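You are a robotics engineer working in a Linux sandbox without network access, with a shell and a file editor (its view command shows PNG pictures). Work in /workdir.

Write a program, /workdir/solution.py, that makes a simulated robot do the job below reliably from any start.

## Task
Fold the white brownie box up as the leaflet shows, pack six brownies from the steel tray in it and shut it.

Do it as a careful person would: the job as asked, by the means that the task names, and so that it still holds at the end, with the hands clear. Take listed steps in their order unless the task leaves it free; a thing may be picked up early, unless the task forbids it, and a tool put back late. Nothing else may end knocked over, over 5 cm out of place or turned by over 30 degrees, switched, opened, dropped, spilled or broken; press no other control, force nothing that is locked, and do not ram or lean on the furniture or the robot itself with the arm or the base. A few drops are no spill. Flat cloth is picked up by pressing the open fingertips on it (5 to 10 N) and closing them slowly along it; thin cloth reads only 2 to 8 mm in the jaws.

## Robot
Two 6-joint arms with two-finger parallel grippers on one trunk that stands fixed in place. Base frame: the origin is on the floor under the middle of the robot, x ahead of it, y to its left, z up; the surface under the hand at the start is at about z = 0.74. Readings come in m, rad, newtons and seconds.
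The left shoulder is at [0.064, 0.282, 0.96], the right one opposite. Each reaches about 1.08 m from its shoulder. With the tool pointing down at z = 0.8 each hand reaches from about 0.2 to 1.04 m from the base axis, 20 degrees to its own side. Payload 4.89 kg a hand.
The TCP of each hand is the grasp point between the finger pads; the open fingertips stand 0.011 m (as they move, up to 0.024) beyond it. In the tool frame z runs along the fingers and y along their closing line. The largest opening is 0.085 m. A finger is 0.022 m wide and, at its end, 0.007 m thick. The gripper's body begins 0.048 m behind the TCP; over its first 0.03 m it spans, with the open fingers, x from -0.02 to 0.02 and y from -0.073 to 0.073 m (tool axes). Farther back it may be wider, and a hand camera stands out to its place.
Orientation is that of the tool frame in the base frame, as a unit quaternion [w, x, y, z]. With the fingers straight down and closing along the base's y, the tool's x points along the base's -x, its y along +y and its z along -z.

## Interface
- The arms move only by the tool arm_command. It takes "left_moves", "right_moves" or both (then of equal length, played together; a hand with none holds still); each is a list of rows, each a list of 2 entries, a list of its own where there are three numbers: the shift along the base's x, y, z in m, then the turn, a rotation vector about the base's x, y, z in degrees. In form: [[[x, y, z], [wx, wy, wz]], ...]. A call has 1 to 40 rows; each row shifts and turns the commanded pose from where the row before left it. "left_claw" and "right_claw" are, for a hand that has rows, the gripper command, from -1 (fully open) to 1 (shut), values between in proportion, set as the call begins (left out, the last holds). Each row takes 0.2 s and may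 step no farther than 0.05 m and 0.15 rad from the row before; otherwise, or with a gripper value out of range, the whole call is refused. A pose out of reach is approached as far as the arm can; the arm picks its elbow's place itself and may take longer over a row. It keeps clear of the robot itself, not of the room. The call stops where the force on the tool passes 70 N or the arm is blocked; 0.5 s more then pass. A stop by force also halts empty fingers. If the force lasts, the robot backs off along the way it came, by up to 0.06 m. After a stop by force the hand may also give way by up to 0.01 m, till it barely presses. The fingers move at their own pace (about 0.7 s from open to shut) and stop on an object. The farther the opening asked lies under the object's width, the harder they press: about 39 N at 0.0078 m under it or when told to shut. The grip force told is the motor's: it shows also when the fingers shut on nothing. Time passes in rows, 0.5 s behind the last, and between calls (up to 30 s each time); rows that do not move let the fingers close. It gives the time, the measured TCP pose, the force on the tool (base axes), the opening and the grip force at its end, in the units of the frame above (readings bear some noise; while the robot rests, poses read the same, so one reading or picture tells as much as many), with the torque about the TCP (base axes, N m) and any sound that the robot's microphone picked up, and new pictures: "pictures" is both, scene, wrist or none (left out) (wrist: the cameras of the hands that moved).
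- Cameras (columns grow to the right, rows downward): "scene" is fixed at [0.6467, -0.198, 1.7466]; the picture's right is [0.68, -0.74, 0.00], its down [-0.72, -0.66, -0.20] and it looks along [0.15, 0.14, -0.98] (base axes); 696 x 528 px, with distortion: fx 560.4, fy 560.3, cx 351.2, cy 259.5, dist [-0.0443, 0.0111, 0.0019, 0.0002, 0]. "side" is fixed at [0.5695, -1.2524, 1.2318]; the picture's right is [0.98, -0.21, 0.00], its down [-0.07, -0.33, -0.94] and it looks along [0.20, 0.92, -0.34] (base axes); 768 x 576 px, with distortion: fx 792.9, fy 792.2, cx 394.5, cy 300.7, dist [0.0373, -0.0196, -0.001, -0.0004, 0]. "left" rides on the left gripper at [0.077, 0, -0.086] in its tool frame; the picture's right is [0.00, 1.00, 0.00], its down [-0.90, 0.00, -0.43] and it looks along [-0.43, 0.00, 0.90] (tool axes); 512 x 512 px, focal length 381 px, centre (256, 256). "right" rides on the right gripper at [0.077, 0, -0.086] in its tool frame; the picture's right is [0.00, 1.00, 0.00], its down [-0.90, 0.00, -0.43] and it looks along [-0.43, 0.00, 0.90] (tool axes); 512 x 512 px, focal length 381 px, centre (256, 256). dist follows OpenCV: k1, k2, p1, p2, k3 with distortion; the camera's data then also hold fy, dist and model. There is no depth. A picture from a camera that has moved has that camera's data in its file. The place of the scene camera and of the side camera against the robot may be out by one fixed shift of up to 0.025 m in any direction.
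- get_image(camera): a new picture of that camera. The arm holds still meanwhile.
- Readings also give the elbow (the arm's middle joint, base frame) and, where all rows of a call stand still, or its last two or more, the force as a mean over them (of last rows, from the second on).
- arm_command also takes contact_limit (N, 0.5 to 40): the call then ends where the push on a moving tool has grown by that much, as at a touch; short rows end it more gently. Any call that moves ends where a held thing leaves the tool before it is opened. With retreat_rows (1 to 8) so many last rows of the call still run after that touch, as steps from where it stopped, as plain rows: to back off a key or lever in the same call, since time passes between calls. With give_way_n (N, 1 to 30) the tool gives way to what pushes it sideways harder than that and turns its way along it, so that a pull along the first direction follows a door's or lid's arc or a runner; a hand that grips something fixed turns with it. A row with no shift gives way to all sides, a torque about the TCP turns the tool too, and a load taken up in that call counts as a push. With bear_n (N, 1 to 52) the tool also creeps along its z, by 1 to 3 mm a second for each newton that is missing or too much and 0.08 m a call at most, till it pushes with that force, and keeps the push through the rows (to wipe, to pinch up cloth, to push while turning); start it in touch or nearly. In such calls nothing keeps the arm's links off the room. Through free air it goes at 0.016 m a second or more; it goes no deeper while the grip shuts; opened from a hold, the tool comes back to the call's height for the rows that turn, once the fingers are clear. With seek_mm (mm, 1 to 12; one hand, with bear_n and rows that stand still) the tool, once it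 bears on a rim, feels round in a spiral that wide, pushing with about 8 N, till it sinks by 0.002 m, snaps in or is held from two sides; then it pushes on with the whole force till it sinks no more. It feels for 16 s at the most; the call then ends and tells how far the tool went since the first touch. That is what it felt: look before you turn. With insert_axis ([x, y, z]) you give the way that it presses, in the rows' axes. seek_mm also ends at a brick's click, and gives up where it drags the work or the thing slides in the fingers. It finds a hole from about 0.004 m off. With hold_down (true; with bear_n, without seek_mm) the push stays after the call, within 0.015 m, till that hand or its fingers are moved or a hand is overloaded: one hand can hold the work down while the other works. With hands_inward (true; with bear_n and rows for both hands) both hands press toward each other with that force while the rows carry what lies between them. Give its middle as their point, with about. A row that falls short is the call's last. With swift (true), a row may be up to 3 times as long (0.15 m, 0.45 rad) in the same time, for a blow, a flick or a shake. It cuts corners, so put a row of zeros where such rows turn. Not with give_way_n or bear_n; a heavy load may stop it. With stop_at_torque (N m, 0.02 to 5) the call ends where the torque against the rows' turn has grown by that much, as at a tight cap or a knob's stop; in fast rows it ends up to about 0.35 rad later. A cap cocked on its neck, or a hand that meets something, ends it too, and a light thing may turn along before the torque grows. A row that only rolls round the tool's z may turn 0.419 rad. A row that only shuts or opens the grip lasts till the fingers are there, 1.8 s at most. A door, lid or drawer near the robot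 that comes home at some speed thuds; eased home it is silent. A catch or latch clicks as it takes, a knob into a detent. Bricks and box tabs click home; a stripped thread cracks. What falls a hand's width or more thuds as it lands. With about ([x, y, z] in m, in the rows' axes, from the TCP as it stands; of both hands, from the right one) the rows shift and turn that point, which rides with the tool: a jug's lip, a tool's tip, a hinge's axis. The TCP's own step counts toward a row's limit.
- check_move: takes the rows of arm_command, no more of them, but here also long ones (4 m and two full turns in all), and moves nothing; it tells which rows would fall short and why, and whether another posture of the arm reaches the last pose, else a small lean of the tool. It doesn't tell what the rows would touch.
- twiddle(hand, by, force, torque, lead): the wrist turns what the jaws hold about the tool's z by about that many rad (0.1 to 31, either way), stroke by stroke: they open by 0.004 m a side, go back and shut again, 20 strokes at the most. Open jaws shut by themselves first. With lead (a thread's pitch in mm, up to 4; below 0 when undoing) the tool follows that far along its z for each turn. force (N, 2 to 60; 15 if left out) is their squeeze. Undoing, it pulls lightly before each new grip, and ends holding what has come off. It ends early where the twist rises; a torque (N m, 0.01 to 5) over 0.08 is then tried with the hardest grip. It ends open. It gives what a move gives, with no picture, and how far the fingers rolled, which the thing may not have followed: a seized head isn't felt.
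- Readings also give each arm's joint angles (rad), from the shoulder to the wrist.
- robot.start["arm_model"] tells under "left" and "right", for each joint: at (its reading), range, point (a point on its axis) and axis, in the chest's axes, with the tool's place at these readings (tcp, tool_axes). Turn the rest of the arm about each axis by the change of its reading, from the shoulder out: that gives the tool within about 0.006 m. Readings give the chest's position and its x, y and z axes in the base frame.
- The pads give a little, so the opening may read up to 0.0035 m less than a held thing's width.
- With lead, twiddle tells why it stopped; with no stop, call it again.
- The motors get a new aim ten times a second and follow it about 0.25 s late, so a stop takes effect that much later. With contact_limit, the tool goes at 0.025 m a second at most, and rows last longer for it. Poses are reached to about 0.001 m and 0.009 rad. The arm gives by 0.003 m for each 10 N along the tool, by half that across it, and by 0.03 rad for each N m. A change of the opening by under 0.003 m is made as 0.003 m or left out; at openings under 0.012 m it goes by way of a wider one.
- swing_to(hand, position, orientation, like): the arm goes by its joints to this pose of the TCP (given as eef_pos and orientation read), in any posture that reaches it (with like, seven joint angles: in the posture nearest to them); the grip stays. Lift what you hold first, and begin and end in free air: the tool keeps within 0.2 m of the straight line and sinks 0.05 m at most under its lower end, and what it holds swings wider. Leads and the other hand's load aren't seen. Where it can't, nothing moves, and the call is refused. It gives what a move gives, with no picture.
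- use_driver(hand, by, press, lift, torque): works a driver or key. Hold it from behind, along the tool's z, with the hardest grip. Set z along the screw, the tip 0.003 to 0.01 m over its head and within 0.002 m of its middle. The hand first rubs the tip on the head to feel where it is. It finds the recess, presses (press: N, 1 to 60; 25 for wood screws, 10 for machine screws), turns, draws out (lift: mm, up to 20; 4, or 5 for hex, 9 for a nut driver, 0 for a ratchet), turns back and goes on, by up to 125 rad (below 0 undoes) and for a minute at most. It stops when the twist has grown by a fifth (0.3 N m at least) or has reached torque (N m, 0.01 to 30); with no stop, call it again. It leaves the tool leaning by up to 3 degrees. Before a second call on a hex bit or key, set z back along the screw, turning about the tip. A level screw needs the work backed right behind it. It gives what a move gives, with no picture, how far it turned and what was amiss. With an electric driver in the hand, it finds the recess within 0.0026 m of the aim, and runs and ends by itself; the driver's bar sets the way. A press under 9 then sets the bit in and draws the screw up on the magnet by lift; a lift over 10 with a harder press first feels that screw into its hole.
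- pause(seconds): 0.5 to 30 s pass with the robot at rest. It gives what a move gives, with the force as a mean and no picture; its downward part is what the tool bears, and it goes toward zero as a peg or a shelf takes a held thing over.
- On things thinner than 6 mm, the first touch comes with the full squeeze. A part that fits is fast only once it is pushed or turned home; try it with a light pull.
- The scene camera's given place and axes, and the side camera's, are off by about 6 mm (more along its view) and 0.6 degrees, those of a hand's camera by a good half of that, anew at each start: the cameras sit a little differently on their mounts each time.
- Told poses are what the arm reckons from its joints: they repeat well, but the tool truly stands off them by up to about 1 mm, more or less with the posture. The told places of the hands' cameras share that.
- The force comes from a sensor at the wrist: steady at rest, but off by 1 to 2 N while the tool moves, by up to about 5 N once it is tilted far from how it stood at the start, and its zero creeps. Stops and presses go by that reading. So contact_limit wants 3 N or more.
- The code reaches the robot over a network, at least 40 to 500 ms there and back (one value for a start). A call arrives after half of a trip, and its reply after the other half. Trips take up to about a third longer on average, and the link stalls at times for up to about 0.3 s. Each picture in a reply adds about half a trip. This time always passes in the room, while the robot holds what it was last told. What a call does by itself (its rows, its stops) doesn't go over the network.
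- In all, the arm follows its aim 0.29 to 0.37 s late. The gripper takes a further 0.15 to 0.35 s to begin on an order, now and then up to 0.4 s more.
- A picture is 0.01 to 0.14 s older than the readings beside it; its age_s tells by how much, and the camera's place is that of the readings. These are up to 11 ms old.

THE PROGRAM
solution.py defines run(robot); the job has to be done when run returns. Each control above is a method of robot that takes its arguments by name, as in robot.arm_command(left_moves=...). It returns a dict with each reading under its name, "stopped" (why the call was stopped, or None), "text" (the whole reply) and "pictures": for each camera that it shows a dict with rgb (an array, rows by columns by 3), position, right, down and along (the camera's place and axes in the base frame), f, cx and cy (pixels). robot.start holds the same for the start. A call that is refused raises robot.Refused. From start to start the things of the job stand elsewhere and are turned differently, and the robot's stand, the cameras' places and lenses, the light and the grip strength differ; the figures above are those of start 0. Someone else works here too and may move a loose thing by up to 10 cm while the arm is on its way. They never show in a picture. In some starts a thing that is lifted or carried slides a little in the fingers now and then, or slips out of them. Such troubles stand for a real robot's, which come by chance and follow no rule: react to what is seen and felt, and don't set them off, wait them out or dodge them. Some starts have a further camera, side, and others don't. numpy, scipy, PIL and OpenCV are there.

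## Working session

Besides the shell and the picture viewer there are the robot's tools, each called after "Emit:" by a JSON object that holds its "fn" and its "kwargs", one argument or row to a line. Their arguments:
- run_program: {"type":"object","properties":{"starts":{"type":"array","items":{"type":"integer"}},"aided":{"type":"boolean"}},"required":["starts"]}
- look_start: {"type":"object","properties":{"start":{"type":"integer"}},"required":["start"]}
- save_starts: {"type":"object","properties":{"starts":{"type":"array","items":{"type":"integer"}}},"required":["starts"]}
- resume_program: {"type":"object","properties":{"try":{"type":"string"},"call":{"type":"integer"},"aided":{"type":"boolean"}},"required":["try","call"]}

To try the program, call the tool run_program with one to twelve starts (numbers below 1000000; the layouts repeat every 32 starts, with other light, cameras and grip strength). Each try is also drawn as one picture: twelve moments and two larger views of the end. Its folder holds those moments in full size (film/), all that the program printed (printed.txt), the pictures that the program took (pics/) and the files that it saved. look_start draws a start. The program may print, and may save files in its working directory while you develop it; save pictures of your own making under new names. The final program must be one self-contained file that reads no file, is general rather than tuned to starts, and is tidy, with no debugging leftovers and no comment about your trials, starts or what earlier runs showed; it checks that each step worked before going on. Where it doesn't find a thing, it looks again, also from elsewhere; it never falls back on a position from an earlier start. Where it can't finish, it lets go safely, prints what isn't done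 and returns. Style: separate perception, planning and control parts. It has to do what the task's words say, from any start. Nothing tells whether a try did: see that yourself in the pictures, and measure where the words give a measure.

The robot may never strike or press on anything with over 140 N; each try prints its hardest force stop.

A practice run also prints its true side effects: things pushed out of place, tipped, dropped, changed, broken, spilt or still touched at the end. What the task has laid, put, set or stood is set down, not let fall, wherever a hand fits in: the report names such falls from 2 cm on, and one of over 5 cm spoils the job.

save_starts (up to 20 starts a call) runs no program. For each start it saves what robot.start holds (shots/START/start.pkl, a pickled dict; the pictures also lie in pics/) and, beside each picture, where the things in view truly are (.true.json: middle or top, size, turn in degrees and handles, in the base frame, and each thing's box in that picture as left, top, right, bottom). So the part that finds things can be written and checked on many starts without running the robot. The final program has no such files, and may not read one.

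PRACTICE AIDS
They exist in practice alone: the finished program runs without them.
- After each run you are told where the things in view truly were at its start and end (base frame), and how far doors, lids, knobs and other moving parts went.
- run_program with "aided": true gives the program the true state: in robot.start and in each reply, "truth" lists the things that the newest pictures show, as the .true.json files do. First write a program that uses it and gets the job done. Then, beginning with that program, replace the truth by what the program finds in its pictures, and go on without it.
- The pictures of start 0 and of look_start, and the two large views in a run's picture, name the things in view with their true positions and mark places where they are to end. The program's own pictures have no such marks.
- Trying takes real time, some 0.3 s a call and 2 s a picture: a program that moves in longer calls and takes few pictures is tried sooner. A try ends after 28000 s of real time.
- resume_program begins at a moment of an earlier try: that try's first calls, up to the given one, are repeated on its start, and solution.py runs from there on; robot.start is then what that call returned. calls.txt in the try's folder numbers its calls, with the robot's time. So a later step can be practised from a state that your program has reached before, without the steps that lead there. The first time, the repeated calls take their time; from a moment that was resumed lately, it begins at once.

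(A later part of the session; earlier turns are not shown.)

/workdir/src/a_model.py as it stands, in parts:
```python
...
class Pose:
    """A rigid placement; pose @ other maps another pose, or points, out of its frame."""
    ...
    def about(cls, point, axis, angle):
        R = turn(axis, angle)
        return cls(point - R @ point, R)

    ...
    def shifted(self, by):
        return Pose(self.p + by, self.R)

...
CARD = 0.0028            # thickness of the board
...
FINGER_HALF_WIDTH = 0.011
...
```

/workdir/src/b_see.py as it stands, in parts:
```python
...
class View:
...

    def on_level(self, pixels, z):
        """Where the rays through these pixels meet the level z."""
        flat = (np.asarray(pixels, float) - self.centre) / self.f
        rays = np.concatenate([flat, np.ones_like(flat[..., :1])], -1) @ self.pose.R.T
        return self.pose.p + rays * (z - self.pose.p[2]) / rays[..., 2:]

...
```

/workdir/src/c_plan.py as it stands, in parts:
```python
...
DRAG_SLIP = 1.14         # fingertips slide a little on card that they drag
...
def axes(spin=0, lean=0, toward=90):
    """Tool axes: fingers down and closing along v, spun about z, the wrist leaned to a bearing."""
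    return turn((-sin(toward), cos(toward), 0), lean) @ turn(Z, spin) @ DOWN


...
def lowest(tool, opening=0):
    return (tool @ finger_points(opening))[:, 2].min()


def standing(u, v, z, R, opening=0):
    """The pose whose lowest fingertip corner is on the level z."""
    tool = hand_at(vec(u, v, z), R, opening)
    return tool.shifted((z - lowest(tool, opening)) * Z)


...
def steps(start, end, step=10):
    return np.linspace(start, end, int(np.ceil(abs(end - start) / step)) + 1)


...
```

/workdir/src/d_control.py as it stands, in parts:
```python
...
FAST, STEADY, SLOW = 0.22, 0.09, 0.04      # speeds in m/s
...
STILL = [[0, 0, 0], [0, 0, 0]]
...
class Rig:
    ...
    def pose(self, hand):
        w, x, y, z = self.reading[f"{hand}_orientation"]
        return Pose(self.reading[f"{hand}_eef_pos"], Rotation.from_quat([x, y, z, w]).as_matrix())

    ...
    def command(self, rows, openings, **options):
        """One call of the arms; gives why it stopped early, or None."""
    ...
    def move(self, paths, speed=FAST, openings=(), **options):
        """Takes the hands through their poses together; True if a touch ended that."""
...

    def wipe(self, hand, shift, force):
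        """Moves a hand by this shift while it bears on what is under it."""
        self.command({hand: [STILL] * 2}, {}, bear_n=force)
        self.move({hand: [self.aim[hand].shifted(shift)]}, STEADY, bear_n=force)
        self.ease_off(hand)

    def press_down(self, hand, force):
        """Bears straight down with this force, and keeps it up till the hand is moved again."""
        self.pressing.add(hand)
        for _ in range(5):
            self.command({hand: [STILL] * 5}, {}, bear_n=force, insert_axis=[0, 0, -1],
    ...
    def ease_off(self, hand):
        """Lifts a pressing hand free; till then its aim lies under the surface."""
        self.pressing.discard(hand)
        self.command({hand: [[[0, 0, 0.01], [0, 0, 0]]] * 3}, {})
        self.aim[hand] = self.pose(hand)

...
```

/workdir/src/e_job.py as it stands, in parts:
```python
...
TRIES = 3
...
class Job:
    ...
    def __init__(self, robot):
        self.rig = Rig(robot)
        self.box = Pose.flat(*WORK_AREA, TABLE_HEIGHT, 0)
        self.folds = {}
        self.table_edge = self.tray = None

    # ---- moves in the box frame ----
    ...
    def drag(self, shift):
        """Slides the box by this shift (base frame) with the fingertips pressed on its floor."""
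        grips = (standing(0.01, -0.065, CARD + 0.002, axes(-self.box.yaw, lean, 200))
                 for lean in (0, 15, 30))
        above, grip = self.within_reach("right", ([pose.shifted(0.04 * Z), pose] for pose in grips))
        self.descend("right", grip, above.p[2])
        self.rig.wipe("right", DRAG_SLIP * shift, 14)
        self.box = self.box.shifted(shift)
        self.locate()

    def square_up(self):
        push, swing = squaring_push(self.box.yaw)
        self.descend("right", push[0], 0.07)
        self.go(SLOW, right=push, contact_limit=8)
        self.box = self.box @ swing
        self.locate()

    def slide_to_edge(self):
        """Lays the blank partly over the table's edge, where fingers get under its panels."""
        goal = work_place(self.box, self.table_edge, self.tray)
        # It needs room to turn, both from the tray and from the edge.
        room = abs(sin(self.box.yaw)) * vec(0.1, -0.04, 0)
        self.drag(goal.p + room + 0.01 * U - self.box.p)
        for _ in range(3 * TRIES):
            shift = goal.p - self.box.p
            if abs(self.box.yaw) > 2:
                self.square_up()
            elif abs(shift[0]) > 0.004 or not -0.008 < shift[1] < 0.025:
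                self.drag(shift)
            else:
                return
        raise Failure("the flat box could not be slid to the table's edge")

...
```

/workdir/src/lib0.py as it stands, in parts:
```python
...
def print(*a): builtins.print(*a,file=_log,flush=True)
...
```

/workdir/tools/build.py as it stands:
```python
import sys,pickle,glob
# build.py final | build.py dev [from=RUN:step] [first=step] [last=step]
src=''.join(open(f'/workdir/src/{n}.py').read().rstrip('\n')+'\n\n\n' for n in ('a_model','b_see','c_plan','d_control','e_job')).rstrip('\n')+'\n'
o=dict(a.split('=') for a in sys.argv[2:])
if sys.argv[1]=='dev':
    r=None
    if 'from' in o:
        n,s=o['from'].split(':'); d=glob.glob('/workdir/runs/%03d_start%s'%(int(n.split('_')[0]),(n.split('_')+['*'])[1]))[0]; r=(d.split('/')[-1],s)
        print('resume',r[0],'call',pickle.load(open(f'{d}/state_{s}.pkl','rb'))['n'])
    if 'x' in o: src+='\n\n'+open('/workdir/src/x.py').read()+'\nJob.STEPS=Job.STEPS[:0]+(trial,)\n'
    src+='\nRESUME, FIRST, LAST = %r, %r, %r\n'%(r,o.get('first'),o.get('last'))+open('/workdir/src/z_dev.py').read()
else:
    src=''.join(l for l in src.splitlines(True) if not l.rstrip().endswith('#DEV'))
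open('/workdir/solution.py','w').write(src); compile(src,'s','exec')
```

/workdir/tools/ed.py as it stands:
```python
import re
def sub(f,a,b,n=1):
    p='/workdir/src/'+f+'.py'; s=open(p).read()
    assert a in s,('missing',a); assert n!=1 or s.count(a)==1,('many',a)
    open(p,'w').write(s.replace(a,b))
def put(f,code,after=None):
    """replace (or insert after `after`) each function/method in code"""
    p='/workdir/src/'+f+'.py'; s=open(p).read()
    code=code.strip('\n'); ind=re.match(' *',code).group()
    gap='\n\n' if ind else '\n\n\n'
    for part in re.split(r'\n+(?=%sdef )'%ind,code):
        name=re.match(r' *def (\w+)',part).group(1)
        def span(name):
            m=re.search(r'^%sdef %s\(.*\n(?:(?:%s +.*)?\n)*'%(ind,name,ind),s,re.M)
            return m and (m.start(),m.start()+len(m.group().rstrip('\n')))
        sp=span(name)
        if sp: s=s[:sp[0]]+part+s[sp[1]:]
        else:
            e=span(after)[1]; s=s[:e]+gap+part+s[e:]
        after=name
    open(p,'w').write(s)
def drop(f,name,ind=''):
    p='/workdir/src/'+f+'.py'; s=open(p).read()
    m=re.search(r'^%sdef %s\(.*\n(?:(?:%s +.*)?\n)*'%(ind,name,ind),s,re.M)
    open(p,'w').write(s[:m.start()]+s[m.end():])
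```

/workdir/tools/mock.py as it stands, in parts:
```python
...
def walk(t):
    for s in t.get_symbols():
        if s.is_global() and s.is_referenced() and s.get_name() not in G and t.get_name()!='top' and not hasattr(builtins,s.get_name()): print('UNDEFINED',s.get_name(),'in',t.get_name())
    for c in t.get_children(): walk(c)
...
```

```bash
cd /workdir && python3 - <<'E'
exec(open('tools/ed.py').read())
drop('b_see','on_level','    ')
put('c_plan','''
def squaring_push(yaw, card_top):
    """A push on the flat blank's near edge that turns it back by this angle: path and effect."""
    # Pushed at one end, it swings about a point beyond its middle.
    u, v, centre = (-0.082, 0.174, -0.21) if yaw > 0 else (-0.1265, -0.26, 0.11)
    touch = standing(u - FINGER_HALF_WIDTH, v, card_top - CARD / 2, axes())
    swings = [Pose.about(centre * V, Z, -angle) for angle in steps(0, yaw, 5)]
    return [touch.shifted(-0.008 * U)] + [swing @ touch for swing in swings], swings[-1]
''')
put('d_control','''
    def wipe(self, hand, shift, force):
        """Moves a hand by this shift while it bears on what is under it; gives that one's level."""
        self.command({hand: [STILL] * 2}, {}, bear_n=force)
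        start = self.pose(hand)
        self.move({hand: [self.aim[hand].shifted(shift)]}, STEADY, bear_n=force)
        level = (lowest(start, 0) + lowest(self.pose(hand), 0)) / 2
        self.ease_off(hand)
        return level
''')
sub('e_job','''        self.rig.wipe("right", DRAG_SLIP * shift, 14)
''','''        self.card_top = self.rig.wipe("right", DRAG_SLIP * shift, 14) - self.box.p[2]
''')
sub('e_job','''        self.table_edge = self.tray = None
''','''        self.card_top = CARD     # height of the flat card's face, as the right hand feels it
        self.table_edge = self.tray = None
''')
sub('e_job','squaring_push(self.box.yaw)','squaring_push(self.box.yaw, self.card_top)')
sub('e_job','''        for _ in range(3 * TRIES):
            shift = goal.p - self.box.p
            if abs(self.box.yaw) > 2:''','''        for _ in range(5 * TRIES):
            shift = goal.p - self.box.p
            if abs(self.box.yaw) > 2:''')
E
grep -n "wipe\|def lowest" -A1 src/*.py | head -30; sed -n 25,50p src/b_see.py; python3 tools/build.py dev
```

```text
src/c_plan.py:34:def lowest(tool, opening=0):
src/c_plan.py-35-    return (tool @ finger_points(opening))[:, 2].min()
--
src/d_control.py:155:    def wipe(self, hand, shift, force):
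src/d_control.py-156-        """Moves a hand by this shift while it bears on what is under it; gives that one's level."""
--
src/e_job.py:219:        self.card_top = self.rig.wipe("right", DRAG_SLIP * shift, 14) - self.box.p[2]
src/e_job.py-220-        self.box = self.box.shifted(shift)
            self.hide(corners)

    def set_mount(self, mount):
        self.pose = self.told @ Pose(mount[:3], turn(mount[3:], 1))

    def hide(self, corners):
        """Leaves out the part of the picture that a body with these corners covers."""
        if ((corners - self.pose.p) @ self.pose.R[:, 2]).max() > 0.01:
            hull = cv2.convexHull(self.project(corners).astype(np.int32))
            cv2.fillConvexPoly(self.clear, hull, 0)

    def project(self, points):
        local = (points - self.pose.p) @ self.pose.R
        return self.f * local[..., :2] / np.maximum(local[..., 2:], 0.01) + self.centre

    def sample(self, image, pixels):
        """The image's values at these pixels; nan outside the picture or on the fingers."""
        if not pixels.size:
            return np.zeros(pixels.shape[:-1])
        grid = pixels.reshape(-1, pixels.shape[-2], 2).astype(np.float32)
        values = cv2.remap(image, grid, None, cv2.INTER_LINEAR)
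        values[cv2.remap(self.clear, grid, None, cv2.INTER_LINEAR) < 0.99] = np.nan
        return values.reshape(pixels.shape[:-1])


def inside_outline(points, outline):
```

Emit:
{"fn": "run_program", "kwargs": {
  "starts": [777780,2020,2016],
  "aided": true
}}

```text
start 777780: the program ran to its end; ended at 921 s after 402 calls; force stops 0; side effects: none; picture: runs/067_start777780/film.png
truly, at the start (base frame, m): white brownie box middle [0.83, -0.157, 0.741], turned -164.0 degrees; brownie middle [0.716, 0.186, 0.753], turned 88.0 degrees; white brownie box inside top [0.831, -0.159, 0.743], turned -164.0 degrees; brownie middle [0.787, 0.243, 0.753], turned 85.0 degrees; brownie middle [0.784, 0.183, 0.753], turned 91.0 degrees; brownie middle [0.852, 0.18, 0.753], turned 85.0 degrees; brownie middle [0.719, 0.246, 0.753], turned 91.0 degrees; brownie middle [0.855, 0.24, 0.753], turned 88.0 degrees; white brownie box right side middle [0.721, -0.188, 0.741], turned to 0.0 degrees (shut 90.0, open 0.0); white brownie box right front ear middle [0.69, -0.075, 0.741], turned to -0.0 degrees (shut 90.0, open 0.0); steel tray middle [0.785, 0.213, 0.745], turned 88.0 degrees; white brownie box right back ear middle [0.753, -0.301, 0.741], turned to 0.0 degrees (shut 90.0, open 0.0); white brownie box front wall middle [0.798, -0.043, 0.741], turned to -0.0 degrees (shut 90.0, open 0.0); white brownie box wall top middle [0.79, -0.015, 0.741], turned to -0.0 degrees (shut 90.0, open 0.0)
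truly, at the end (base frame, m): white brownie box middle [0.698, -0.008, 0.741], turned -177.0 degrees; brownie middle [0.751, -0.036, 0.752], turned 94.0 degrees; white brownie box inside top [0.698, -0.01, 0.743], turned -177.0 degrees; brownie middle [0.747, 0.024, 0.752], turned 94.0 degrees; brownie middle [0.702, -0.038, 0.752], turned 93.0 degrees; brownie middle [0.699, 0.021, 0.752], turned 93.0 degrees; brownie middle [0.652, -0.041, 0.752], turned -176.0 degrees; brownie middle [0.649, 0.018, 0.752], turned 93.0 degrees; white brownie box lid middle [0.698, -0.015, 0.794], turned to 92.6 degrees (shut 90.0, open 0.0); steel tray middle [0.785, 0.213, 0.745], turned 88.0 degrees; white brownie box wall top middle [0.693, 0.08, 0.794], turned to 93.8 degrees (shut 90.0, open 0.0); white brownie box right lid wing middle [0.617, -0.016, 0.773], turned to 91.0 degrees (shut 90.0, open 0.0); white brownie box lid flap middle [0.693, 0.072, 0.772], turned to 87.1 degrees (shut 90.0, open 0.0); white brownie box right side middle [0.612, -0.013, 0.768], turned to 90.3 degrees (shut 90.0, open 0.0); white brownie box left lid wing middle [0.78, -0.007, 0.773], turned to 90.7 degrees (shut 90.0, open 0.0); white brownie box inner wall middle [0.693, 0.077, 0.768], turned to 85.5 degrees (shut 90.0, open 0.0)
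truly, parts that move: white brownie box right side turns from 90 (shut) to 0 (open) degrees: 0 at the start, 0 to 160.7 on the way, 90.3 at the end; white brownie box right front ear turns from 90 (shut) to 0 (open) degrees: -0 at the start, -77.5 to 150.1 on the way, 89.6 at the end; white brownie box right back ear turns from 90 (shut) to 0 (open) degrees: 0 at the start, -77.5 to 149.2 on the way, 89.5 at the end; white brownie box front wall turns from 90 (shut) to 0 (open) degrees: -0 at the start, -0 to 90.6 on the way, 89.5 at the end; white brownie box wall top turns from 90 (shut) to 0 (open) degrees: -0 at the start, -0.1 to 98 on the way, 93.8 at the end; white brownie box back wall turns from 90 (shut) to 0 (open) degrees: -0 at the start, -0.8 to 90.5 on the way, 87.6 at the end; white brownie box right lid wing turns from 90 (shut) to 0 (open) degrees: 0 at the start, 0 to 172 on the way, 91 at the end; white brownie box lid turns from 90 (shut) to 0 (open) degrees: 0 at the start, -2.3 to 92.6 on the way, 92.6 at the end

start 2020: the program ran to its end; ended at 755 s after 359 calls; force stops 0; side effects: none; picture: runs/067_start2020/film.png
truly, at the start (base frame, m): white brownie box middle [0.801, -0.195, 0.741], turned -158.0 degrees; brownie middle [0.704, 0.084, 0.753], turned -103.0 degrees; white brownie box inside top [0.802, -0.197, 0.743], turned -158.0 degrees; brownie middle [0.718, 0.142, 0.753], turned -106.0 degrees; brownie middle [0.85, 0.111, 0.753], turned -103.0 degrees; brownie middle [0.836, 0.053, 0.753], turned -100.0 degrees; brownie middle [0.77, 0.068, 0.753], turned -106.0 degrees; brownie middle [0.784, 0.127, 0.753], turned -100.0 degrees; white brownie box right side middle [0.696, -0.238, 0.741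], turned to 0.0 degrees (shut 90.0, open 0.0); white brownie box right front ear middle [0.652, -0.129, 0.741], turned to -0.0 degrees (shut 90.0, open 0.0); steel tray middle [0.777, 0.098, 0.745], turned -103.0 degrees; white brownie box right back ear middle [0.74, -0.346, 0.741], turned to 0.0 degrees (shut 90.0, open 0.0); white brownie box front wall middle [0.757, -0.085, 0.741], turned to -0.0 degrees (shut 90.0, open 0.0)
truly, at the end (base frame, m): white brownie box middle [0.748, -0.145, 0.741], turned -177.0 degrees; brownie middle [0.802, -0.174, 0.752], turned -87.0 degrees; white brownie box inside top [0.748, -0.146, 0.743], turned -177.0 degrees; brownie middle [0.798, -0.114, 0.752], turned -86.0 degrees; brownie middle [0.752, -0.177, 0.752], turned -87.0 degrees; brownie middle [0.749, -0.118, 0.752], turned -86.0 degrees; brownie middle [0.704, -0.179, 0.752], turned -87.0 degrees; brownie middle [0.7, -0.122, 0.752], turned -87.0 degrees; steel tray middle [0.777, 0.098, 0.745], turned -103.0 degrees; white brownie box lid middle [0.749, -0.152, 0.794], turned to 92.9 degrees (shut 90.0, open 0.0); white brownie box wall top middle [0.744, -0.056, 0.794], turned to 93.7 degrees (shut 90.0, open 0.0); white brownie box right lid wing middle [0.667, -0.153, 0.773], turned to 90.0 degrees (shut 90.0, open 0.0); white brownie box right side middle [0.662, -0.149, 0.768], turned to 90.0 degrees (shut 90.0, open 0.0); white brownie box lid flap middle [0.744, -0.065, 0.771], turned to 86.8 degrees (shut 90.0, open 0.0); white brownie box left lid wing middle [0.83, -0.144, 0.773], turned to 90.1 degrees (shut 90.0, open 0.0); white brownie box inner wall middle [0.744, -0.06, 0.768], turned to 85.5 degrees (shut 90.0, open 0.0)
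truly, parts that move: white brownie box right side turns from 90 (shut) to 0 (open) degrees: 0 at the start, 0 to 161 on the way, 90 at the end; white brownie box right front ear turns from 90 (shut) to 0 (open) degrees: -0 at the start, -78.3 to 151.7 on the way, 89.6 at the end; white brownie box right back ear turns from 90 (shut) to 0 (open) degrees: 0 at the start, -78.2 to 149.4 on the way, 89.5 at the end; white brownie box front wall turns from 90 (shut) to 0 (open) degrees: -0 at the start, -0 to 90.5 on the way, 89.5 at the end; white brownie box back wall turns from 90 (shut) to 0 (open) degrees: -0 at the start, -0.5 to 90.5 on the way, 87.6 at the end; white brownie box right lid wing turns from 90 (shut) to 0 (open) degrees: 0 at the start, 0 to 172 on the way, 90 at the end; white brownie box lid turns from 90 (shut) to 0 (open) degrees: 0 at the start, -2.4 to 92.9 on the way, 92.9 at the end; white brownie box wall top turns from 90 (shut) to 0 (open) degrees: -0 at the start, -0 to 98.2 on the way, 93.7 at the end

start 2016: the program ran to its end; ended at 686 s after 356 calls; force stops 0; side effects: none; picture: runs/067_start2016/film.png
truly, at the start (base frame, m): white brownie box middle [0.817, -0.154, 0.741], turned -179.0 degrees; brownie middle [0.82, 0.176, 0.753], turned -90.0 degrees; white brownie box inside top [0.817, -0.155, 0.743], turned -179.0 degrees; brownie middle [0.888, 0.173, 0.753], turned -93.0 degrees; brownie middle [0.752, 0.18, 0.753], turned -96.0 degrees; brownie middle [0.817, 0.116, 0.753], turned -96.0 degrees; brownie middle [0.749, 0.12, 0.753], turned -93.0 degrees; brownie middle [0.885, 0.113, 0.753], turned -90.0 degrees; white brownie box right back ear middle [0.705, -0.272, 0.741],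 turned to 0.0 degrees (shut 90.0, open 0.0); white brownie box right side middle [0.704, -0.155, 0.741], turned to 0.0 degrees (shut 90.0, open 0.0); white brownie box right lid wing middle [0.717, -0.389, 0.741], turned to 0.0 degrees (shut 90.0, open 0.0); white brownie box right front ear middle [0.703, -0.037, 0.741], turned to -0.0 degrees (shut 90.0, open 0.0); white brownie box back wall middle [0.818, -0.272, 0.741], turned to -0.0 degrees (shut 90.0, open 0.0); white brownie box lid middle [0.82, -0.385, 0.741], turned to 0.0 degrees (shut 90.0, open 0.0); steel tray middle [0.818, 0.146, 0.745], turned -93.0 degrees; white brownie box front wall middle [0.816, -0.035, 0.741], turned to -0.0 degrees (shut 90.0, open 0.0)
truly, at the end (base frame, m): white brownie box middle [0.697, -0.08, 0.741], turned -176.0 degrees; brownie middle [0.748, -0.108, 0.752], turned -85.0 degrees; white brownie box inside top [0.697, -0.081, 0.743], turned -176.0 degrees; brownie middle [0.745, -0.049, 0.752], turned -86.0 degrees; brownie middle [0.701, -0.11, 0.752], turned -86.0 degrees; brownie middle [0.695, -0.053, 0.752], turned -86.0 degrees; brownie middle [0.651, -0.114, 0.752], turned -86.0 degrees; brownie middle [0.646, -0.056, 0.752], turned -86.0 degrees; white brownie box lid middle [0.697, -0.087, 0.794], turned to 92.8 degrees (shut 90.0, open 0.0); white brownie box wall top middle [0.691, 0.009, 0.794], turned to 93.7 degrees (shut 90.0, open 0.0); steel tray middle [0.818, 0.146, 0.745], turned -93.0 degrees; white brownie box right lid wing middle [0.615, -0.089, 0.773], turned to 89.6 degrees (shut 90.0, open 0.0); white brownie box lid flap middle [0.692, 0.0, 0.771], turned to 86.9 degrees (shut 90.0, open 0.0); white brownie box right side middle [0.611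, -0.086, 0.768], turned to 90.0 degrees (shut 90.0, open 0.0); white brownie box left lid wing middle [0.779, -0.078, 0.773], turned to 89.6 degrees (shut 90.0, open 0.0); white brownie box inner wall middle [0.691, 0.005, 0.768], turned to 85.5 degrees (shut 90.0, open 0.0)
truly, parts that move: white brownie box right back ear turns from 90 (shut) to 0 (open) degrees: 0 at the start, -78.9 to 149.2 on the way, 89.5 at the end; white brownie box right side turns from 90 (shut) to 0 (open) degrees: 0 at the start, 0 to 161.2 on the way, 90 at the end; white brownie box right lid wing turns from 90 (shut) to 0 (open) degrees: 0 at the start, 0 to 172 on the way, 89.6 at the end; white brownie box right front ear turns from 90 (shut) to 0 (open) degrees: -0 at the start, -78.9 to 150.7 on the way, 89.6 at the end; white brownie box back wall turns from 90 (shut) to 0 (open) degrees: -0 at the start, -0.3 to 90.5 on the way, 87.6 at the end; white brownie box lid turns from 90 (shut) to 0 (open) degrees: 0 at the start, -2.4 to 92.8 on the way, 92.8 at the end; white brownie box front wall turns from 90 (shut) to 0 (open) degrees: -0 at the start, -0 to 90.5 on the way, 89.5 at the end; white brownie box left back ear turns from 90 (shut) to 0 (open) degrees: 0 at the start, -78.5 to 150.6 on the way, 89.5 at the end
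```

```bash
cd /workdir && python3 tools/build.py final >/dev/null; for s in 777780 2020 2016; do echo "--- $s"; sed -n '/== slide_to_edge/,/== raise/p' runs/067_start$s/log.txt | grep "square_up\|match 0.[5-9]" | uniq | cut -c1-130; grep "RETRY\|^==" runs/067_start$s/log.txt | tr '\n' ';' | cut -c1-900; echo; done
```

```text
--- 777780
   match 0.87 [ 0.6936 -0.1095] 14.3 err [0.6 0.5]
   match 0.86 [ 0.6936 -0.1095] 14.3 err [0.6 0.5]
#19 44s square_up R(-101 175 38.0) F(-1 -0 0) w0.0 B(-1 -1 1 y0 t0)
#20 45s square_up R(-101 174 25.0) F(-0 0 0) w0.0
#21 51s square_up R(5 184 23.6) F(-1 0 -1) w0.0 B(53 2 1 y-14 t0)
   match 0.93 [ 0.7469 -0.1065] 0.2 err [-0.1  0.5]
   match 0.78 [ 0.6554 -0.0968] -2.1 err [0.4 0.2]
#33 77s square_up R(-145 -260 39.2) F(-1 0 -1) w0.0 B(0 0 1 y0 t0)
#34 79s square_up R(-146 -261 24.4) F(-0 -0 0) w0.0
#35 81s square_up R(-124 -264 23.7) F(-1 0 -0) w0.0 B(4 0 1 y2 t0)
   match 0.80 [ 0.6592 -0.0965] 0.3 err [0.2 0.5]
   match 0.78 [ 0.6469 -0.096 ] 0.1 err [-0.1  0. ]
== survey after call 0 real 0;== slide_to_edge after call 10 real 26;== raise_sides after call 46 real 126;== fold_ears after call 74 real 253;== fold_front_wall after call 120 real 478;== raise_back_wall after call 153 real 583;== bend_lid_parts after call 165 real 640;== crease_wings after call 188 real 768;== slide_to_tray after call 199 real 830;== pack after call 211 real 864;== shut after call 373 real 1208;== end after call 402;

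--- 2020
   match 0.93 [ 0.7505 -0.2427] 21.0 err [ 0.5 -0.7]
#19 38s square_up R(-101 174 39.0) F(0 -1 -0) w0.0 B(-1 1 1 y0 t0)
#20 40s square_up R(-101 174 25.7) F(1 -1 -0) w0.0
#21 47s square_up R(51 183 25.2) F(1 -0 -0) w0.0 B(77 11 1 y-20 t0)
   match 0.92 [ 0.8282 -0.2322] 0.7 err [ 0.2 -0.2]
   match 0.92 [ 0.7087 -0.2321] -2.3 err [-0.3 -1.1]
#33 68s square_up R(-145 -260 38.8) F(-0 -1 -0) w0.0 B(0 1 0 y0 t0)
#34 70s square_up R(-145 -260 25.6) F(1 -0 0) w0.0
#35 72s square_up R(-123 -265 25.4) F(-0 -1 -1) w0.0 B(4 1 1 y2 t0)
   match 0.89 [ 0.7132 -0.2315] 0.3 err [ 0.2 -0.5]
   match 0.91 [ 0.6973 -0.2312] 0.1 err [ 0.3 -1.2]
== survey after call 0 real 0;== slide_to_edge after call 10 real 24;== raise_sides after call 46 real 119;== fold_ears after call 74 real 232;== fold_front_wall after call 120 real 453;== raise_back_wall after call 149 real 528;== bend_lid_parts after call 161 real 584;== crease_wings after call 184 real 708;== slide_to_tray after call 195 real 771;== pack after call 207 real 802;== shut after call 330 real 1024;== end after call 359;

--- 2016
   match 0.85 [ 0.675  -0.1646] -3.3 err [ 0.  -0.6]
   match 0.85 [ 0.6751 -0.1647] -3.3 err [ 0.1 -0.7]
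#19 35s square_up R(-146 -261 38.8) F(0 -1 1) w0.0 B(0 1 1 y-1 t0)
#20 36s square_up R(-145 -260 26.0) F(-0 1 2) w0.0
#21 38s square_up R(-116 -267 25.7) F(0 0 -0) w0.0 B(6 2 1 y3 t0)
   match 0.87 [ 0.681  -0.1635] 0.3 err [ 0.  -0.5]
   match 0.88 [ 0.6501 -0.164 ] -0.5 err [ 0.1 -1. ]
   match 0.89 [ 0.6501 -0.164 ] -0.5 err [ 0.1 -1. ]
   match 0.86 [ 0.6464 -0.1641] -0.6 err [-0.6 -1.1]
   match 0.86 [ 0.6464 -0.1642] -0.6 err [-0.6 -1.2]
== survey after call 0 real 0;== slide_to_edge after call 10 real 21;== raise_sides after call 40 real 85;== fold_ears after call 68 real 199;== fold_front_wall after call 114 real 406;== raise_back_wall after call 146 real 488;== bend_lid_parts after call 158 real 541;== crease_wings after call 181 real 653;== slide_to_tray after call 192 real 708;== pack after call 204 real 737;== shut after call 327 real 948;== end after call 356;
```

```bash
cd /workdir && sed -n 314,600p src/e_job.py
```

```text
    # ---- front wall ----

    def roll_front_wall(self):
        """Stands the front wall up and rolls the inner wall over the ears, down into the box."""
        self.keep_at_edge()
        self.pin("right", standing(0.005, -0.06, CARD, axes(0, 30, -90)), 0.1)
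        arc = front_wall_arc(self.table_edge - (self.box @ (0.2 * V))[0])
        self.go(openings={"left": 0},
                left=self.hop("left", arc[0].shifted(0.025 * V + 0.03 * Z), 0.05))
        self.go(SLOW, left=[arc[0].shifted(0.025 * V)])
        self.go(STEADY, left=arc)
        roll = [roll_over(over, STRADDLE)[0] for over in steps(15, 95)]
        self.go(STEADY, {"left": STRADDLE}, left=roll[:1] * 3)
        self.go(SLOW, left=roll)
        for over in (110, 125, 140):
            pose, opening = roll_over(over)
            self.go(SLOW, {"left": opening}, left=[pose] * 2)
        if self.go(SLOW, left=[wall_pinch()], contact_limit=25):
            raise Blocked("the inner wall does not roll over")

    def free_tabs(self):
        """With the box pinned, the inner finger draws tabs that stick over the floor."""
        self.rig.grip("left", WALL_PINCH)
        self.go(SLOW, left=[wall_pinch()])
        self.rig.press_down("right", 30)
        self.go(SLOW, left=[wall_pinch().shifted(0.032 * V)], contact_limit=25)
        self.go(SLOW, left=[wall_squeeze()])

    def squeeze_walls(self):
        """The left fingers squeeze the inner wall up to the front wall; the box is left free."""
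        for attempt in range(TRIES):
            if attempt:
                self.free_tabs()
            self.rig.ease_off("right")
            self.go(SLOW, left=[wall_squeeze()])
            if self.rig.squeeze("left", WALL_TOP + CARD):
                break
        else:
            raise Blocked("the inner wall does not come up to the front wall")
        self.folds.update(rolled(180), **dict.fromkeys(SIDES + FRONT_EARS, 90))
        self.rig.grip("left", WALL_PINCH)
        self.rise("left", 0.1, STEADY)
        self.go(left=[self.left_over(0, 0.2).shifted(0.08 * Z)])

    def press_tabs(self, u, force):
        self.locate()
        top = standing(u, WALL_V - 0.005, WALL_HEIGHT + CARD, axes())
        self.pin("right", top, 0.1, force=force)
        self.go(STEADY, right=[self.here("right").shifted(0.03 * Z)])

    def fold_front_wall(self):
        """Folds the double wall till both its tabs have clicked into the floor's slots."""
        for u, force in ((0, 30), (0.045, 36), (-0.02, 42)):
            self.roll_front_wall()
            self.squeeze_walls()
            self.press_tabs(u, force)
            if self.rig.clicks >= 2:
                return
            note("RETRY tabs")  #DEV
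        if not self.rig.clicks:
            raise Failure("the tabs of the inner wall do not click home")

    # ---- back wall, wings and flap ----

    def pin_by_back_wall(self):
        self.pin("left", self.left_over(0.02, -0.035), 0.1, force=38)

    def lift_back_wall(self, _name):
        self.keep_at_edge()
        arc = back_wall_arc(-4, 104)
        beside = arc[0].shifted(-0.03 * V)
        self.go(openings={"right": 0}, right=self.hop("right", beside.shifted(0.06 * Z), 0.11))
        self.pin_by_back_wall()
        self.go(STEADY, right=[beside] + arc + back_wall_arc(104, 24))
        self.go(right=[self.here("right").shifted(-0.07 * V - 0.02 * U)])

    def raise_back_wall(self):
        self.fold(["back wall"], 20, self.lift_back_wall)

    def twist(self, name):
        """Takes a wing or the flap between the fingers and turns it over and part way back."""
        self.pin_by_back_wall()
        path = twist_path(name, self.folds)
        self.go(openings={"right": 0.05}, right=self.hop("right", drawn_back(path[0], 0.06), 0.2))
        self.go(STEADY, right=path[:1])
        self.rig.grip("right", FORK)
        self.go(STEADY, right=path)
        self.rig.grip("right", 0.016)
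        self.go(STEADY, right=[drawn_back(self.here("right"), 0.06)])

    def bend_lid_parts(self):
        self.fold(LID_PARTS, 42, self.twist, ["back wall"])

    def crease_wing(self, name):
        self.pin_by_back_wall()
        crease = wing_crease(name, self.folds["back wall"])
        beside = crease[0].shifted(side_of(name) * 0.01 * U)
        self.go(openings={"right": 0}, right=self.hop("right", beside, 0.18))
        self.go(STEADY, right=crease)
        self.go(STEADY, right=[wing_push(name, 0, angle) for angle in steps(178, 70)])
        self.folds["back wall"] = 0

    def crease_wings(self):
        self.fold(["far wing", "near wing"], 85, self.crease_wing, ["back wall", "flap"])

    # ---- packing ----

    def brownies_in(self, view, centre, span):
        """The brownies that a view shows round this point; all in the box frame."""
        found = find_brownies(view, self.box.p[2] + TRAY_FLOOR, self.box @ centre, span)
        return [self.box.inverse() @ place for place in found]

    def look_at_brownies(self):
        """The brownies in and round the box, nearest first, from as many places as it takes."""
        tray = self.box.inverse() @ vec(*self.tray.mean(0), self.box.p[2])
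        found, box_seen = [], False
        for u, v in ((0.07, 0.12), tray[:2] + (0.04, 0), (0, 0), (0.15, 0.23), (0, 0.25)):
            view = self.look_from("left", vec(u, v, 0), 0.42)
            box_seen = box_seen or self.relocate(view)
            if box_seen:
                found += [place for place in self.brownies_in(view, vec(u, v, 0), 0.25)
                          if all(distance(place, other) > 0.025 for other in found)]
            if len(found) >= BROWNIE_COUNT:
                break
        return sorted(found, key=lambda place: np.linalg.norm(place.p))

    def plan_transfer(self, brownie, others, spins):
        """Where to take and leave a brownie, and the poses over these; None if there is no way."""
        for poses in transfers(brownie, others, spins):
            poses += tuple(pose.shifted(CARRY_HEIGHT * Z) for pose in poses)
            if self.rig.reaches("left", [self.box @ pose for pose in poses]):
                return poses
        return None

    def carry(self, take, leave, over_take, over_leave):
        """Takes the gripped brownie over the front wall and sets it down.

        The hand goes back down if it no longer feels the brownie, or if the slot is blocked.
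        """
        gate = over_leave.shifted(vec(-leave.p[0], 0.06 - leave.p[1], 0))
        self.go(STEADY, left=[over_take])
        if self.rig.settled_force("left") > FELT:
            self.go(left=[gate, over_leave])
            self.go(SLOW, left=[leave], contact_limit=5)
            if distance(self.here("left"), leave) < 0.012:
                return
            self.go(STEADY, left=[over_leave, gate, over_take])
        self.go(SLOW, left=[take], contact_limit=5)

    def transfer(self, brownie, others, spins):
        """Puts a brownie in the box, unless a close look or a touch shows that it has moved."""
        self.go(left=[self.plan_transfer(brownie, others, spins)[2]])
        seen = [place for place in self.brownies_in(self.rig.look("left"), brownie.p, 0.07)
                if distance(place, brownie) < 0.008]
        plan = seen and self.plan_transfer(seen[0], others, spins)
        if not plan:
            return
        self.rig.grip("left", BROWNIE_FREE)
        self.go(STEADY, left=[plan[0].shifted(0.022 * Z)])
        if not self.go(SLOW, left=[plan[0]], contact_limit=4):
            if self.rig.take_gently("left", BROWNIE_GRIPS):
                self.carry(*plan)
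            self.rig.grip("left", BROWNIE_FREE)
        self.rise("left", 0.1)

    def pack(self):
        aside = viewpoint(-0.1 * V, 0.44, axes(0, 20, -90))
        self.go(openings={"right": MAX_OPENING}, right=[aside])
        packed = misses = -1
        for _ in range(TRIES * BROWNIE_COUNT):
            brownies = self.look_at_brownies()
            before, packed = packed, sum(map(is_packed, brownies))
            misses = 0 if packed > before else misses + 1
            # A brownie that wouldn't come is taken by its other two sides.
            spins = (-90, 90, 0) if misses % 2 else (0, -90, 90)
            for brownie in brownies:
                others = [other for other in brownies if other is not brownie]
                if not is_packed(brownie) and self.plan_transfer(brownie, others, spins):
                    self.transfer(brownie, others, spins)
                    break
            else:
                if sum(beyond_walls(brownie.p) < 0 for brownie in brownies) >= BROWNIE_COUNT:
                    return
        raise Failure("not all brownies are in the box")

    # ---- shutting ----

    def brace(self):
        """Puts the left fingers before the front wall, so that the box can't be pushed away."""
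        stop = against("front wall", self.folds, (0, WALL_V + 0.03), FRONT, (0, -FINGER_END, 0))
        behind = standing(0, LID_END - FLAP_HEIGHT - 0.02, 0.018, BEHIND)
        self.go(openings={"right": 0, "left": 0}, right=self.hop("right", behind, 0.3),
                left=self.hop("left", stop.shifted(0.015 * V), 0.12))
        self.go(STEADY, left=[stop])

    def lift_lid(self):
        """Swings the lid up by its flap and back, after which it rests off the table."""
        lift = [flap_lift(self.folds["flap"], wall) for wall in steps(0, 102, 6)]
        self.go(STEADY, right=[lift[0].shifted(-0.02 * V)] + lift)
        self.go(STEADY, right=lift[:1:-1])
        self.go(STEADY, right=[self.here("right").shifted(-0.04 * V)])

    def lower_lid(self):
        """Pushes the back wall upright and the lid down till its wings are in the box."""
        push = [lid_push(angle) for angle in steps(8, 88, 5)]
        self.go(STEADY, right=[push[0].shifted(-0.05 * V)] + push)
        self.go(SLOW, right=[lid_push(angle) for angle in steps(93, 138, 5)])
        self.rig.grip("right", CLASP)
        self.go(SLOW, right=[lid_clasp(angle) for angle in (56, 60, 66)])

    def tuck_flap(self):
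        """The left hand holds the flap in while the right lowers it behind the front wall."""
        self.go(STEADY, left=[self.here("left").shifted(0.05 * V + 0.01 * Z)])
        self.go(STEADY, left=self.hop("left", flap_tuck(62, 40), 0.17))
        self.go(SLOW, left=[flap_tuck(66, flap) for flap in steps(60, 112)])
        for lid in (72, 76, 80):
            self.go(SLOW, left=[flap_tuck(lid, 112)], right=[lid_clasp(lid)])
        self.go(SLOW, left=[self.here("left").shifted(0.015 * V + 0.003 * Z)])

    def press_lid(self):
        top = standing(0, 0.06, WALL_HEIGHT + CARD, FRONT)
        self.go(STEADY, left=self.hop("left", top.shifted(0.03 * Z), 0.13))
        self.go(SLOW, left=[top.shifted(-0.002 * Z)], contact_limit=15)
        self.rig.wait(SETTING_TIME)
        self.go(STEADY, right=[drawn_back(self.here("right"), 0.08)])

    def is_shut(self):
        """Takes both hands away, gives the lid time to spring up, and looks."""
        self.park_left()
        self.rise("right", 0.3)
        self.folds.update(dict.fromkeys(carried_by("back wall") + BACK_EARS, 90))
        self.rig.wait(SETTING_TIME)
        views = (self.look_from("right", u * U, 0.42) for u in (0.015, 0))
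        return any(self.relocate(view, LID_PARTS + BACK_EARS) and looks_shut(view, self.box)
                   for view in views)

    def shut(self):
        self.park_left()
        for attempt in range(TRIES):
            self.locate(["back wall"] if attempt else [], 0.03 if attempt else -0.08)
            try:
                self.brace()
                if not attempt:
                    self.lift_lid()
                self.lower_lid()
                self.tuck_flap()
                self.press_lid()
            except Blocked:
                self.rig.let_go()
            if self.is_shut():
                return
            note("RETRY shut")  #DEV
        raise Failure("the lid does not stay shut")

    STEPS = ((survey, "find the blank and the tray"),
             (slide_to_edge, "slide the blank to the table's edge"),
             (raise_sides, "raise the side walls"),
             (fold_ears, "fold the ears in"),
             (fold_front_wall, "roll the front wall over the ears and lock it"),
             (raise_back_wall, "raise the back wall"),
             (bend_lid_parts, "bend the lid's flap and wings"),
             (crease_wings, "stand the lid's wings up"),
             (slide_to_tray, "slide the box next to the tray"),
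             (pack, "pack the six brownies"),
             (shut, "shut the lid"))


def run(robot):
    job = Job(robot)
    for k, (step, _) in enumerate(Job.STEPS):
        try:
            job.do(step)
        except (Failure, robot.Refused) as trouble:
            job.rig.let_go()
            print(f"Stopped: {trouble}.")
            print(f"Not done: {'; '.join(text for _, text in Job.STEPS[k:])}.")
            return
    print("The box is folded, packed with six brownies and shut.")
```

```bash
cd /workdir && sed -n '/== pack/,/== shut/p' runs/067_start777780/log.txt | grep -v "match\|look_from" | awk '/^   p /{printf " [%s %s]",$2,$3; next}{printf "\n%s",$0}' | cut -c1-230 | sed 's/ w0.0//g; s/(-0 /(0 /g; s/ -0\b/ 0/g' | head -110
```

```text
== pack after call 211 real 864
#212 545s pack R(-37 -215 318.9) F(-1 2 -2) w85.3 B(0 1 0 y0 t0)
   seen 29,194 97,187 165,181 36,253 103,246 170,239 true 30,193,13 105,246,13 98,186,13 166,179,13 37,253,13 172,239,13
#215 550s transfer L(27 194 99.3) F(0 0 1) w85.3 B(1 -1 0 y0 t0)
#217 553s transfer L(26 193 99.1) F(0 0 1) w46.3
#218 555s transfer L(25 194 53.3) F(0 0 2) w46.3
#219 557s transfer L(24 193 31.5) F(0 0 0) w46.3
#220 558s transfer L(24 193 31.5) F(0 0 1) w41.2
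#221 560s transfer L(24 193 31.5) F(0 0 1) w36.0 g1.0 [w36.0 g0.9] [w36.0 g0.8] [w35.6 g0.5]
#225 566s carry L(24 195 98.3) F(0 0 0) w35.6 [w36.0 g1.2] [w35.6 g0.7] [w35.6 g0.9]
#229 574s carry L(46 -30 98.0) F(0 0 0) w35.6 g0.7
#230 579s carry L(46 -32 31.1) F(0 0 0) w35.6 g1.1
#231 580s transfer L(46 -32 31.1) F(0 1 1) w45.6
#232 582s transfer L(46 -32 100.2) F(0 0 0) w45.6
   seen 52,-30 97,187 164,181 36,253 103,246 170,240 true 52,-33,12 105,246,13 98,186,13 166,179,13 37,253,13 172,239,13
#235 588s transfer L(94 186 98.7) F(0 0 0) w85.3 B(1 0 0 y0 t0)
#237 591s transfer L(94 186 98.2) F(0 0 1) w46.3
#238 593s transfer L(92 187 53.5) F(0 0 2) w46.3
#239 594s transfer L(92 187 32.0) F(0 0 1) w46.3
#240 596s transfer L(92 187 32.2) F(0 1 1) w41.2
#241 598s transfer L(92 187 32.2) F(0 0 1) w36.0 g1.1 [w36.0 g1.0] [w36.0 g1.0] [w36.0 g1.0]
#245 605s carry L(93 187 97.9) F(1 0 0) w36.0 g1.0 [w36.0 g1.4] [w36.0 g0.9] [w35.6 g0.9]
#249 612s carry L(45 27 98.3) F(-1 0 1) w36.0 g1.0
#250 615s carry L(46 28 31.1) F(0 0 1) w35.6
#251 617s transfer L(46 28 31.1) F(0 0 1) w45.6
#252 618s transfer L(46 28 99.3) F(0 0 0) w45.6
   seen 52,29 52,-30 164,181 36,253 103,246 170,239 true 52,-33,12 52,27,12 166,179,13 37,253,13 172,239,13 104,246,13
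#255 625s transfer L(159 181 97.6) F(0 0 0) w85.3 B(1 -1 0 y0 t0)
#257 628s transfer L(159 181 98.0) F(0 -1 0) w46.3
#258 629s transfer L(160 181 53.7) F(0 0 1) w46.3
#259 631s transfer L(159 181 31.8) F(0 0 1) w46.3
#260 633s transfer L(159 181 32.0) F(0 0 2) w41.2
#261 635s transfer L(159 181 32.0) F(0 0 2) w36.0 g1.3 [w36.0 g1.4] [w36.0 g0.8] [w36.0 g0.7]
#265 641s carry L(160 181 98.3) F(-2 0 1) w36.0 [w36.0 g1.1] [w36.0 g0.8] [w36.0 g1.1]
#269 648s carry L(-3 -31 97.3) F(0 0 0) w36.0 g0.7
#270 652s carry L(-3 -31 31.6) F(0 0 1) w35.6 g1.5
#271 654s transfer L(-4 -31 31.8) F(0 0 1) w45.6
#272 655s transfer L(-4 -31 99.6) F(0 1 0) w45.6
   seen 3,-29 51,29 52,-30 36,253 103,246 170,239 true 52,-33,12 52,27,12 3,-32,12 172,239,13 37,253,13 104,246,13
#275 662s transfer L(32 253 98.9) F(0 -1 2) w85.3
#277 664s transfer L(32 253 98.6) F(0 0 1) w46.3
#278 666s transfer L(29 254 53.7) F(0 0 1) w46.3
#279 668s transfer L(29 254 31.6) F(-1 0 1) w46.3
#280 670s transfer L(29 254 31.7) F(0 0 1) w41.2
#281 672s transfer L(29 253 31.9) F(-1 0 2) w33.6 g1.6 [w33.6 g1.6] [w33.6 g2.0] [w33.6 g1.5]
#285 678s carry L(30 254 97.9) F(0 0 0) w33.6 g1.9 [w33.6 g1.6] [w33.6 g1.2] [w33.6 g1.4]
#289 685s carry L(-4 27 97.5) F(0 1 1) w33.6 g1.2
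#290 689s carry L(-3 28 31.3) F(-1 1 1) w33.6 g2.0
#291 690s transfer L(-3 28 31.6) F(-1 1 1) w46.3
#292 692s transfer L(-3 28 99.6) F(0 1 0) w46.3
   seen 4,29 3,-29 52,29 52,-30 103,246 170,240 true 52,-33,12 52,28,12 3,-32,12 4,27,12 172,239,13 105,246,13
#295 698s transfer L(100 247 99.0) F(0 0 1) w85.3 B(1 0 0 y0 t0)
#297 701s transfer L(100 247 98.7) F(-1 1 0) w46.3
#298 702s transfer L(98 247 53.6) F(0 0 1) w46.3
#299 704s transfer L(99 248 31.8) F(0 0 1) w46.3
#300 706s transfer L(98 248 31.9) F(0 0 1) w41.2
#301 708s transfer L(98 248 31.9) F(0 0 1) w35.1 [w35.1 g0.2] [w35.1 g0.0] [w35.1 g0.1]
#305 714s transfer L(98 248 31.9) F(0 0 1) w40.5
#306 715s transfer L(98 248 31.9) F(0 0 1) w34.4 [w34.4 g0.1] [w34.4 g0.1] [w34.4 g0.1]
#310 721s transfer L(98 248 31.9) F(0 0 1) w39.2
#311 723s transfer L(99 248 31.9) F(0 0 1) w33.2 [w33.2 g0.1] [w33.2 g0.1] [w33.2 g0.0]
#315 729s transfer L(98 248 31.9) F(0 0 1) w39.2
#316 731s transfer L(98 248 31.9) F(0 0 1) w33.2 [w33.2 g0.0] [w33.2 g0.0] [w33.2 g0.0]
#320 737s transfer L(98 248 31.9) F(0 0 1) w38.4
#321 738s transfer L(98 248 31.9) F(0 0 1) w32.3 [w32.3 g0.0] [w32.3 g0.1] [w32.3 g0.0]
#325 745s transfer L(98 248 31.9) F(0 0 1) w46.3
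#326 746s transfer L(98 248 99.2) F(0 0 1) w46.3
   seen 4,29 3,-29 52,29 52,-30 30,234 170,239 true 52,-32,12 52,28,12 3,-32,12 4,27,12 172,239,13 31,234,13
#329 754s transfer L(31 237 99.2) F(0 1 1) w85.3
#331 756s transfer L(31 237 99.2) F(0 0 1) w46.3
#332 758s transfer L(32 241 53.5) F(0 0 1) w46.3
#333 760s transfer L(32 240 31.6) F(0 0 0) w46.3
#334 761s transfer L(32 240 31.7) F(0 0 0) w41.2
#335 763s transfer L(32 240 31.7) F(0 0 0) w35.6 g1.1 [w35.6 g1.0] [w35.6 g1.0] [w35.6 g1.3]
#339 769s carry L(33 241 98.9) F(0 1 -1) w35.6 g1.0 [w35.6 g0.8] [w35.6 g0.8] [w35.6 g1.4]
#343 778s carry L(-53 -31 97.5) F(0 1 0) w35.6 g1.5
#344 782s carry L(-53 -31 31.0) F(0 0 1) w35.6
#345 784s transfer L(-53 -31 31.2) F(0 0 1) w46.8
#346 785s transfer L(-53 -31 100.1) F(0 1 0) w46.8
   seen 4,29 3,-29 -47,-29 52,29 52,-30 170,240 true 52,-33,12 52,28,12 3,-32,12 4,27,12 -47,-32,12 172,239,13
#349 792s transfer L(167 240 98.2) F(0 0 1) w85.3
#351 794s transfer L(167 240 98.2) F(0 1 1) w46.3
#352 796s transfer L(166 241 54.1) F(0 0 0) w46.3
#353 798s transfer L(166 240 31.4) F(-1 0 2) w46.3
#354 800s transfer L(166 240 31.4) F(-1 0 1) w41.2
#355 802s transfer L(166 240 31.4) F(-1 0 2) w35.6 g0.8 [w36.0 g0.5] [w36.0 g0.8] [w36.0 g0.6]
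#359 808s transfer L(166 240 31.5) F(-1 0 1) w40.7
#360 810s transfer L(166 240 30.5) F(0 0 0) w34.4 stopped in row 1 (left hand): the held thing left the tool [w34.9 g1.0] [w34.9 g0.6] [w34.9 g1.5]
#364 816s carry L(166 240 98.4) F(-1 1 0) w34.9 g0.7 [w34.9 g0.9] [w34.9 g0.6] [w34.9 g1.2]
#368 824s carry L(-53 28 97.9) F(0 1 1) w34.9 g1.1
#369 828s carry L(-52 28 31.4) F(0 0 0) w34.9 g1.0
#370 829s transfer L(-52 28 31.6) F(0 0 1) w45.6
#371 831s transfer L(-51 28 99.5) F(0 0 0) w45.6
   seen 4,29 3,-29 -46,29 -47,-29 52,28 52,-30 true 52,-33,12 52,28,12 3,-32,12 4,27,12 -47,-32,12 -45,27,12
== shut after call 373 real 1208
```

```bash
cd /workdir && python3 - <<'E'
exec(open('tools/ed.py').read())
sub('d_control','''"""Moves a hand by this shift while it bears on what is under it; gives that one's level."""''','''"""Moves a hand by this shift while it bears on what is under it; gives the level felt."""''')
sub('d_control','(lowest(start, 0) + lowest(self.pose(hand), 0)) / 2','(lowest(start) + lowest(self.pose(hand))) / 2')
E
python3 tools/build.py final && python3 tools/mock.py 3 8 | tail -5; cp solution.py backup/solution_068.py; cp -r src backup/src_068; awk 'length>100' solution.py | wc -l; grep -n "DEV\|note(\|open(\|pickle\|truth" solution.py; python3 - <<'E'
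import ast,re
s=open('/workdir/solution.py').read(); t=ast.parse(s)
for n in ast.walk(t):
    if isinstance(n,(ast.FunctionDef,ast.ClassDef)) and len(re.findall(r'\b%s\b'%n.name,s))<2 and not n.name.startswith('__'): print('unused',n.name)
for n in t.body:
    if isinstance(n,ast.Assign):
        for x in ast.walk(n.targets[0]):
            if isinstance(x,ast.Name) and len(re.findall(r'\b%s\b'%x.id,s))<2: print('unused const',x.id)
E
sed -n 1,30p solution.py
```

```text
The box is folded, packed with six brownies and shut.
3 t559 ; The box is folded, packed with six brownies and shut.
8 t564 ; 0
unused run
"""Fold a brownie box from its flat blank, pack six brownies in it and shut it.

The file has five parts: the models of box and robot, perception, planning, control, and the job.
Lengths are in metres and angles in degrees.

Box frame: the origin is on the table under the middle of the box's floor, v points to the front
wall, z up, and u = v x z to the far side wall (the near one faces the robot).
"""
import re
from collections import namedtuple
from contextlib import suppress
from itertools import product, starmap

import cv2
import numpy as np
from scipy.optimize import least_squares
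from scipy.spatial.transform import Rotation

# ======================================================================================
# Models
# ======================================================================================

U, V, Z = np.eye(3)
HANDS = ("left", "right")


class Failure(Exception):
    """A step of the job could not be done."""
```

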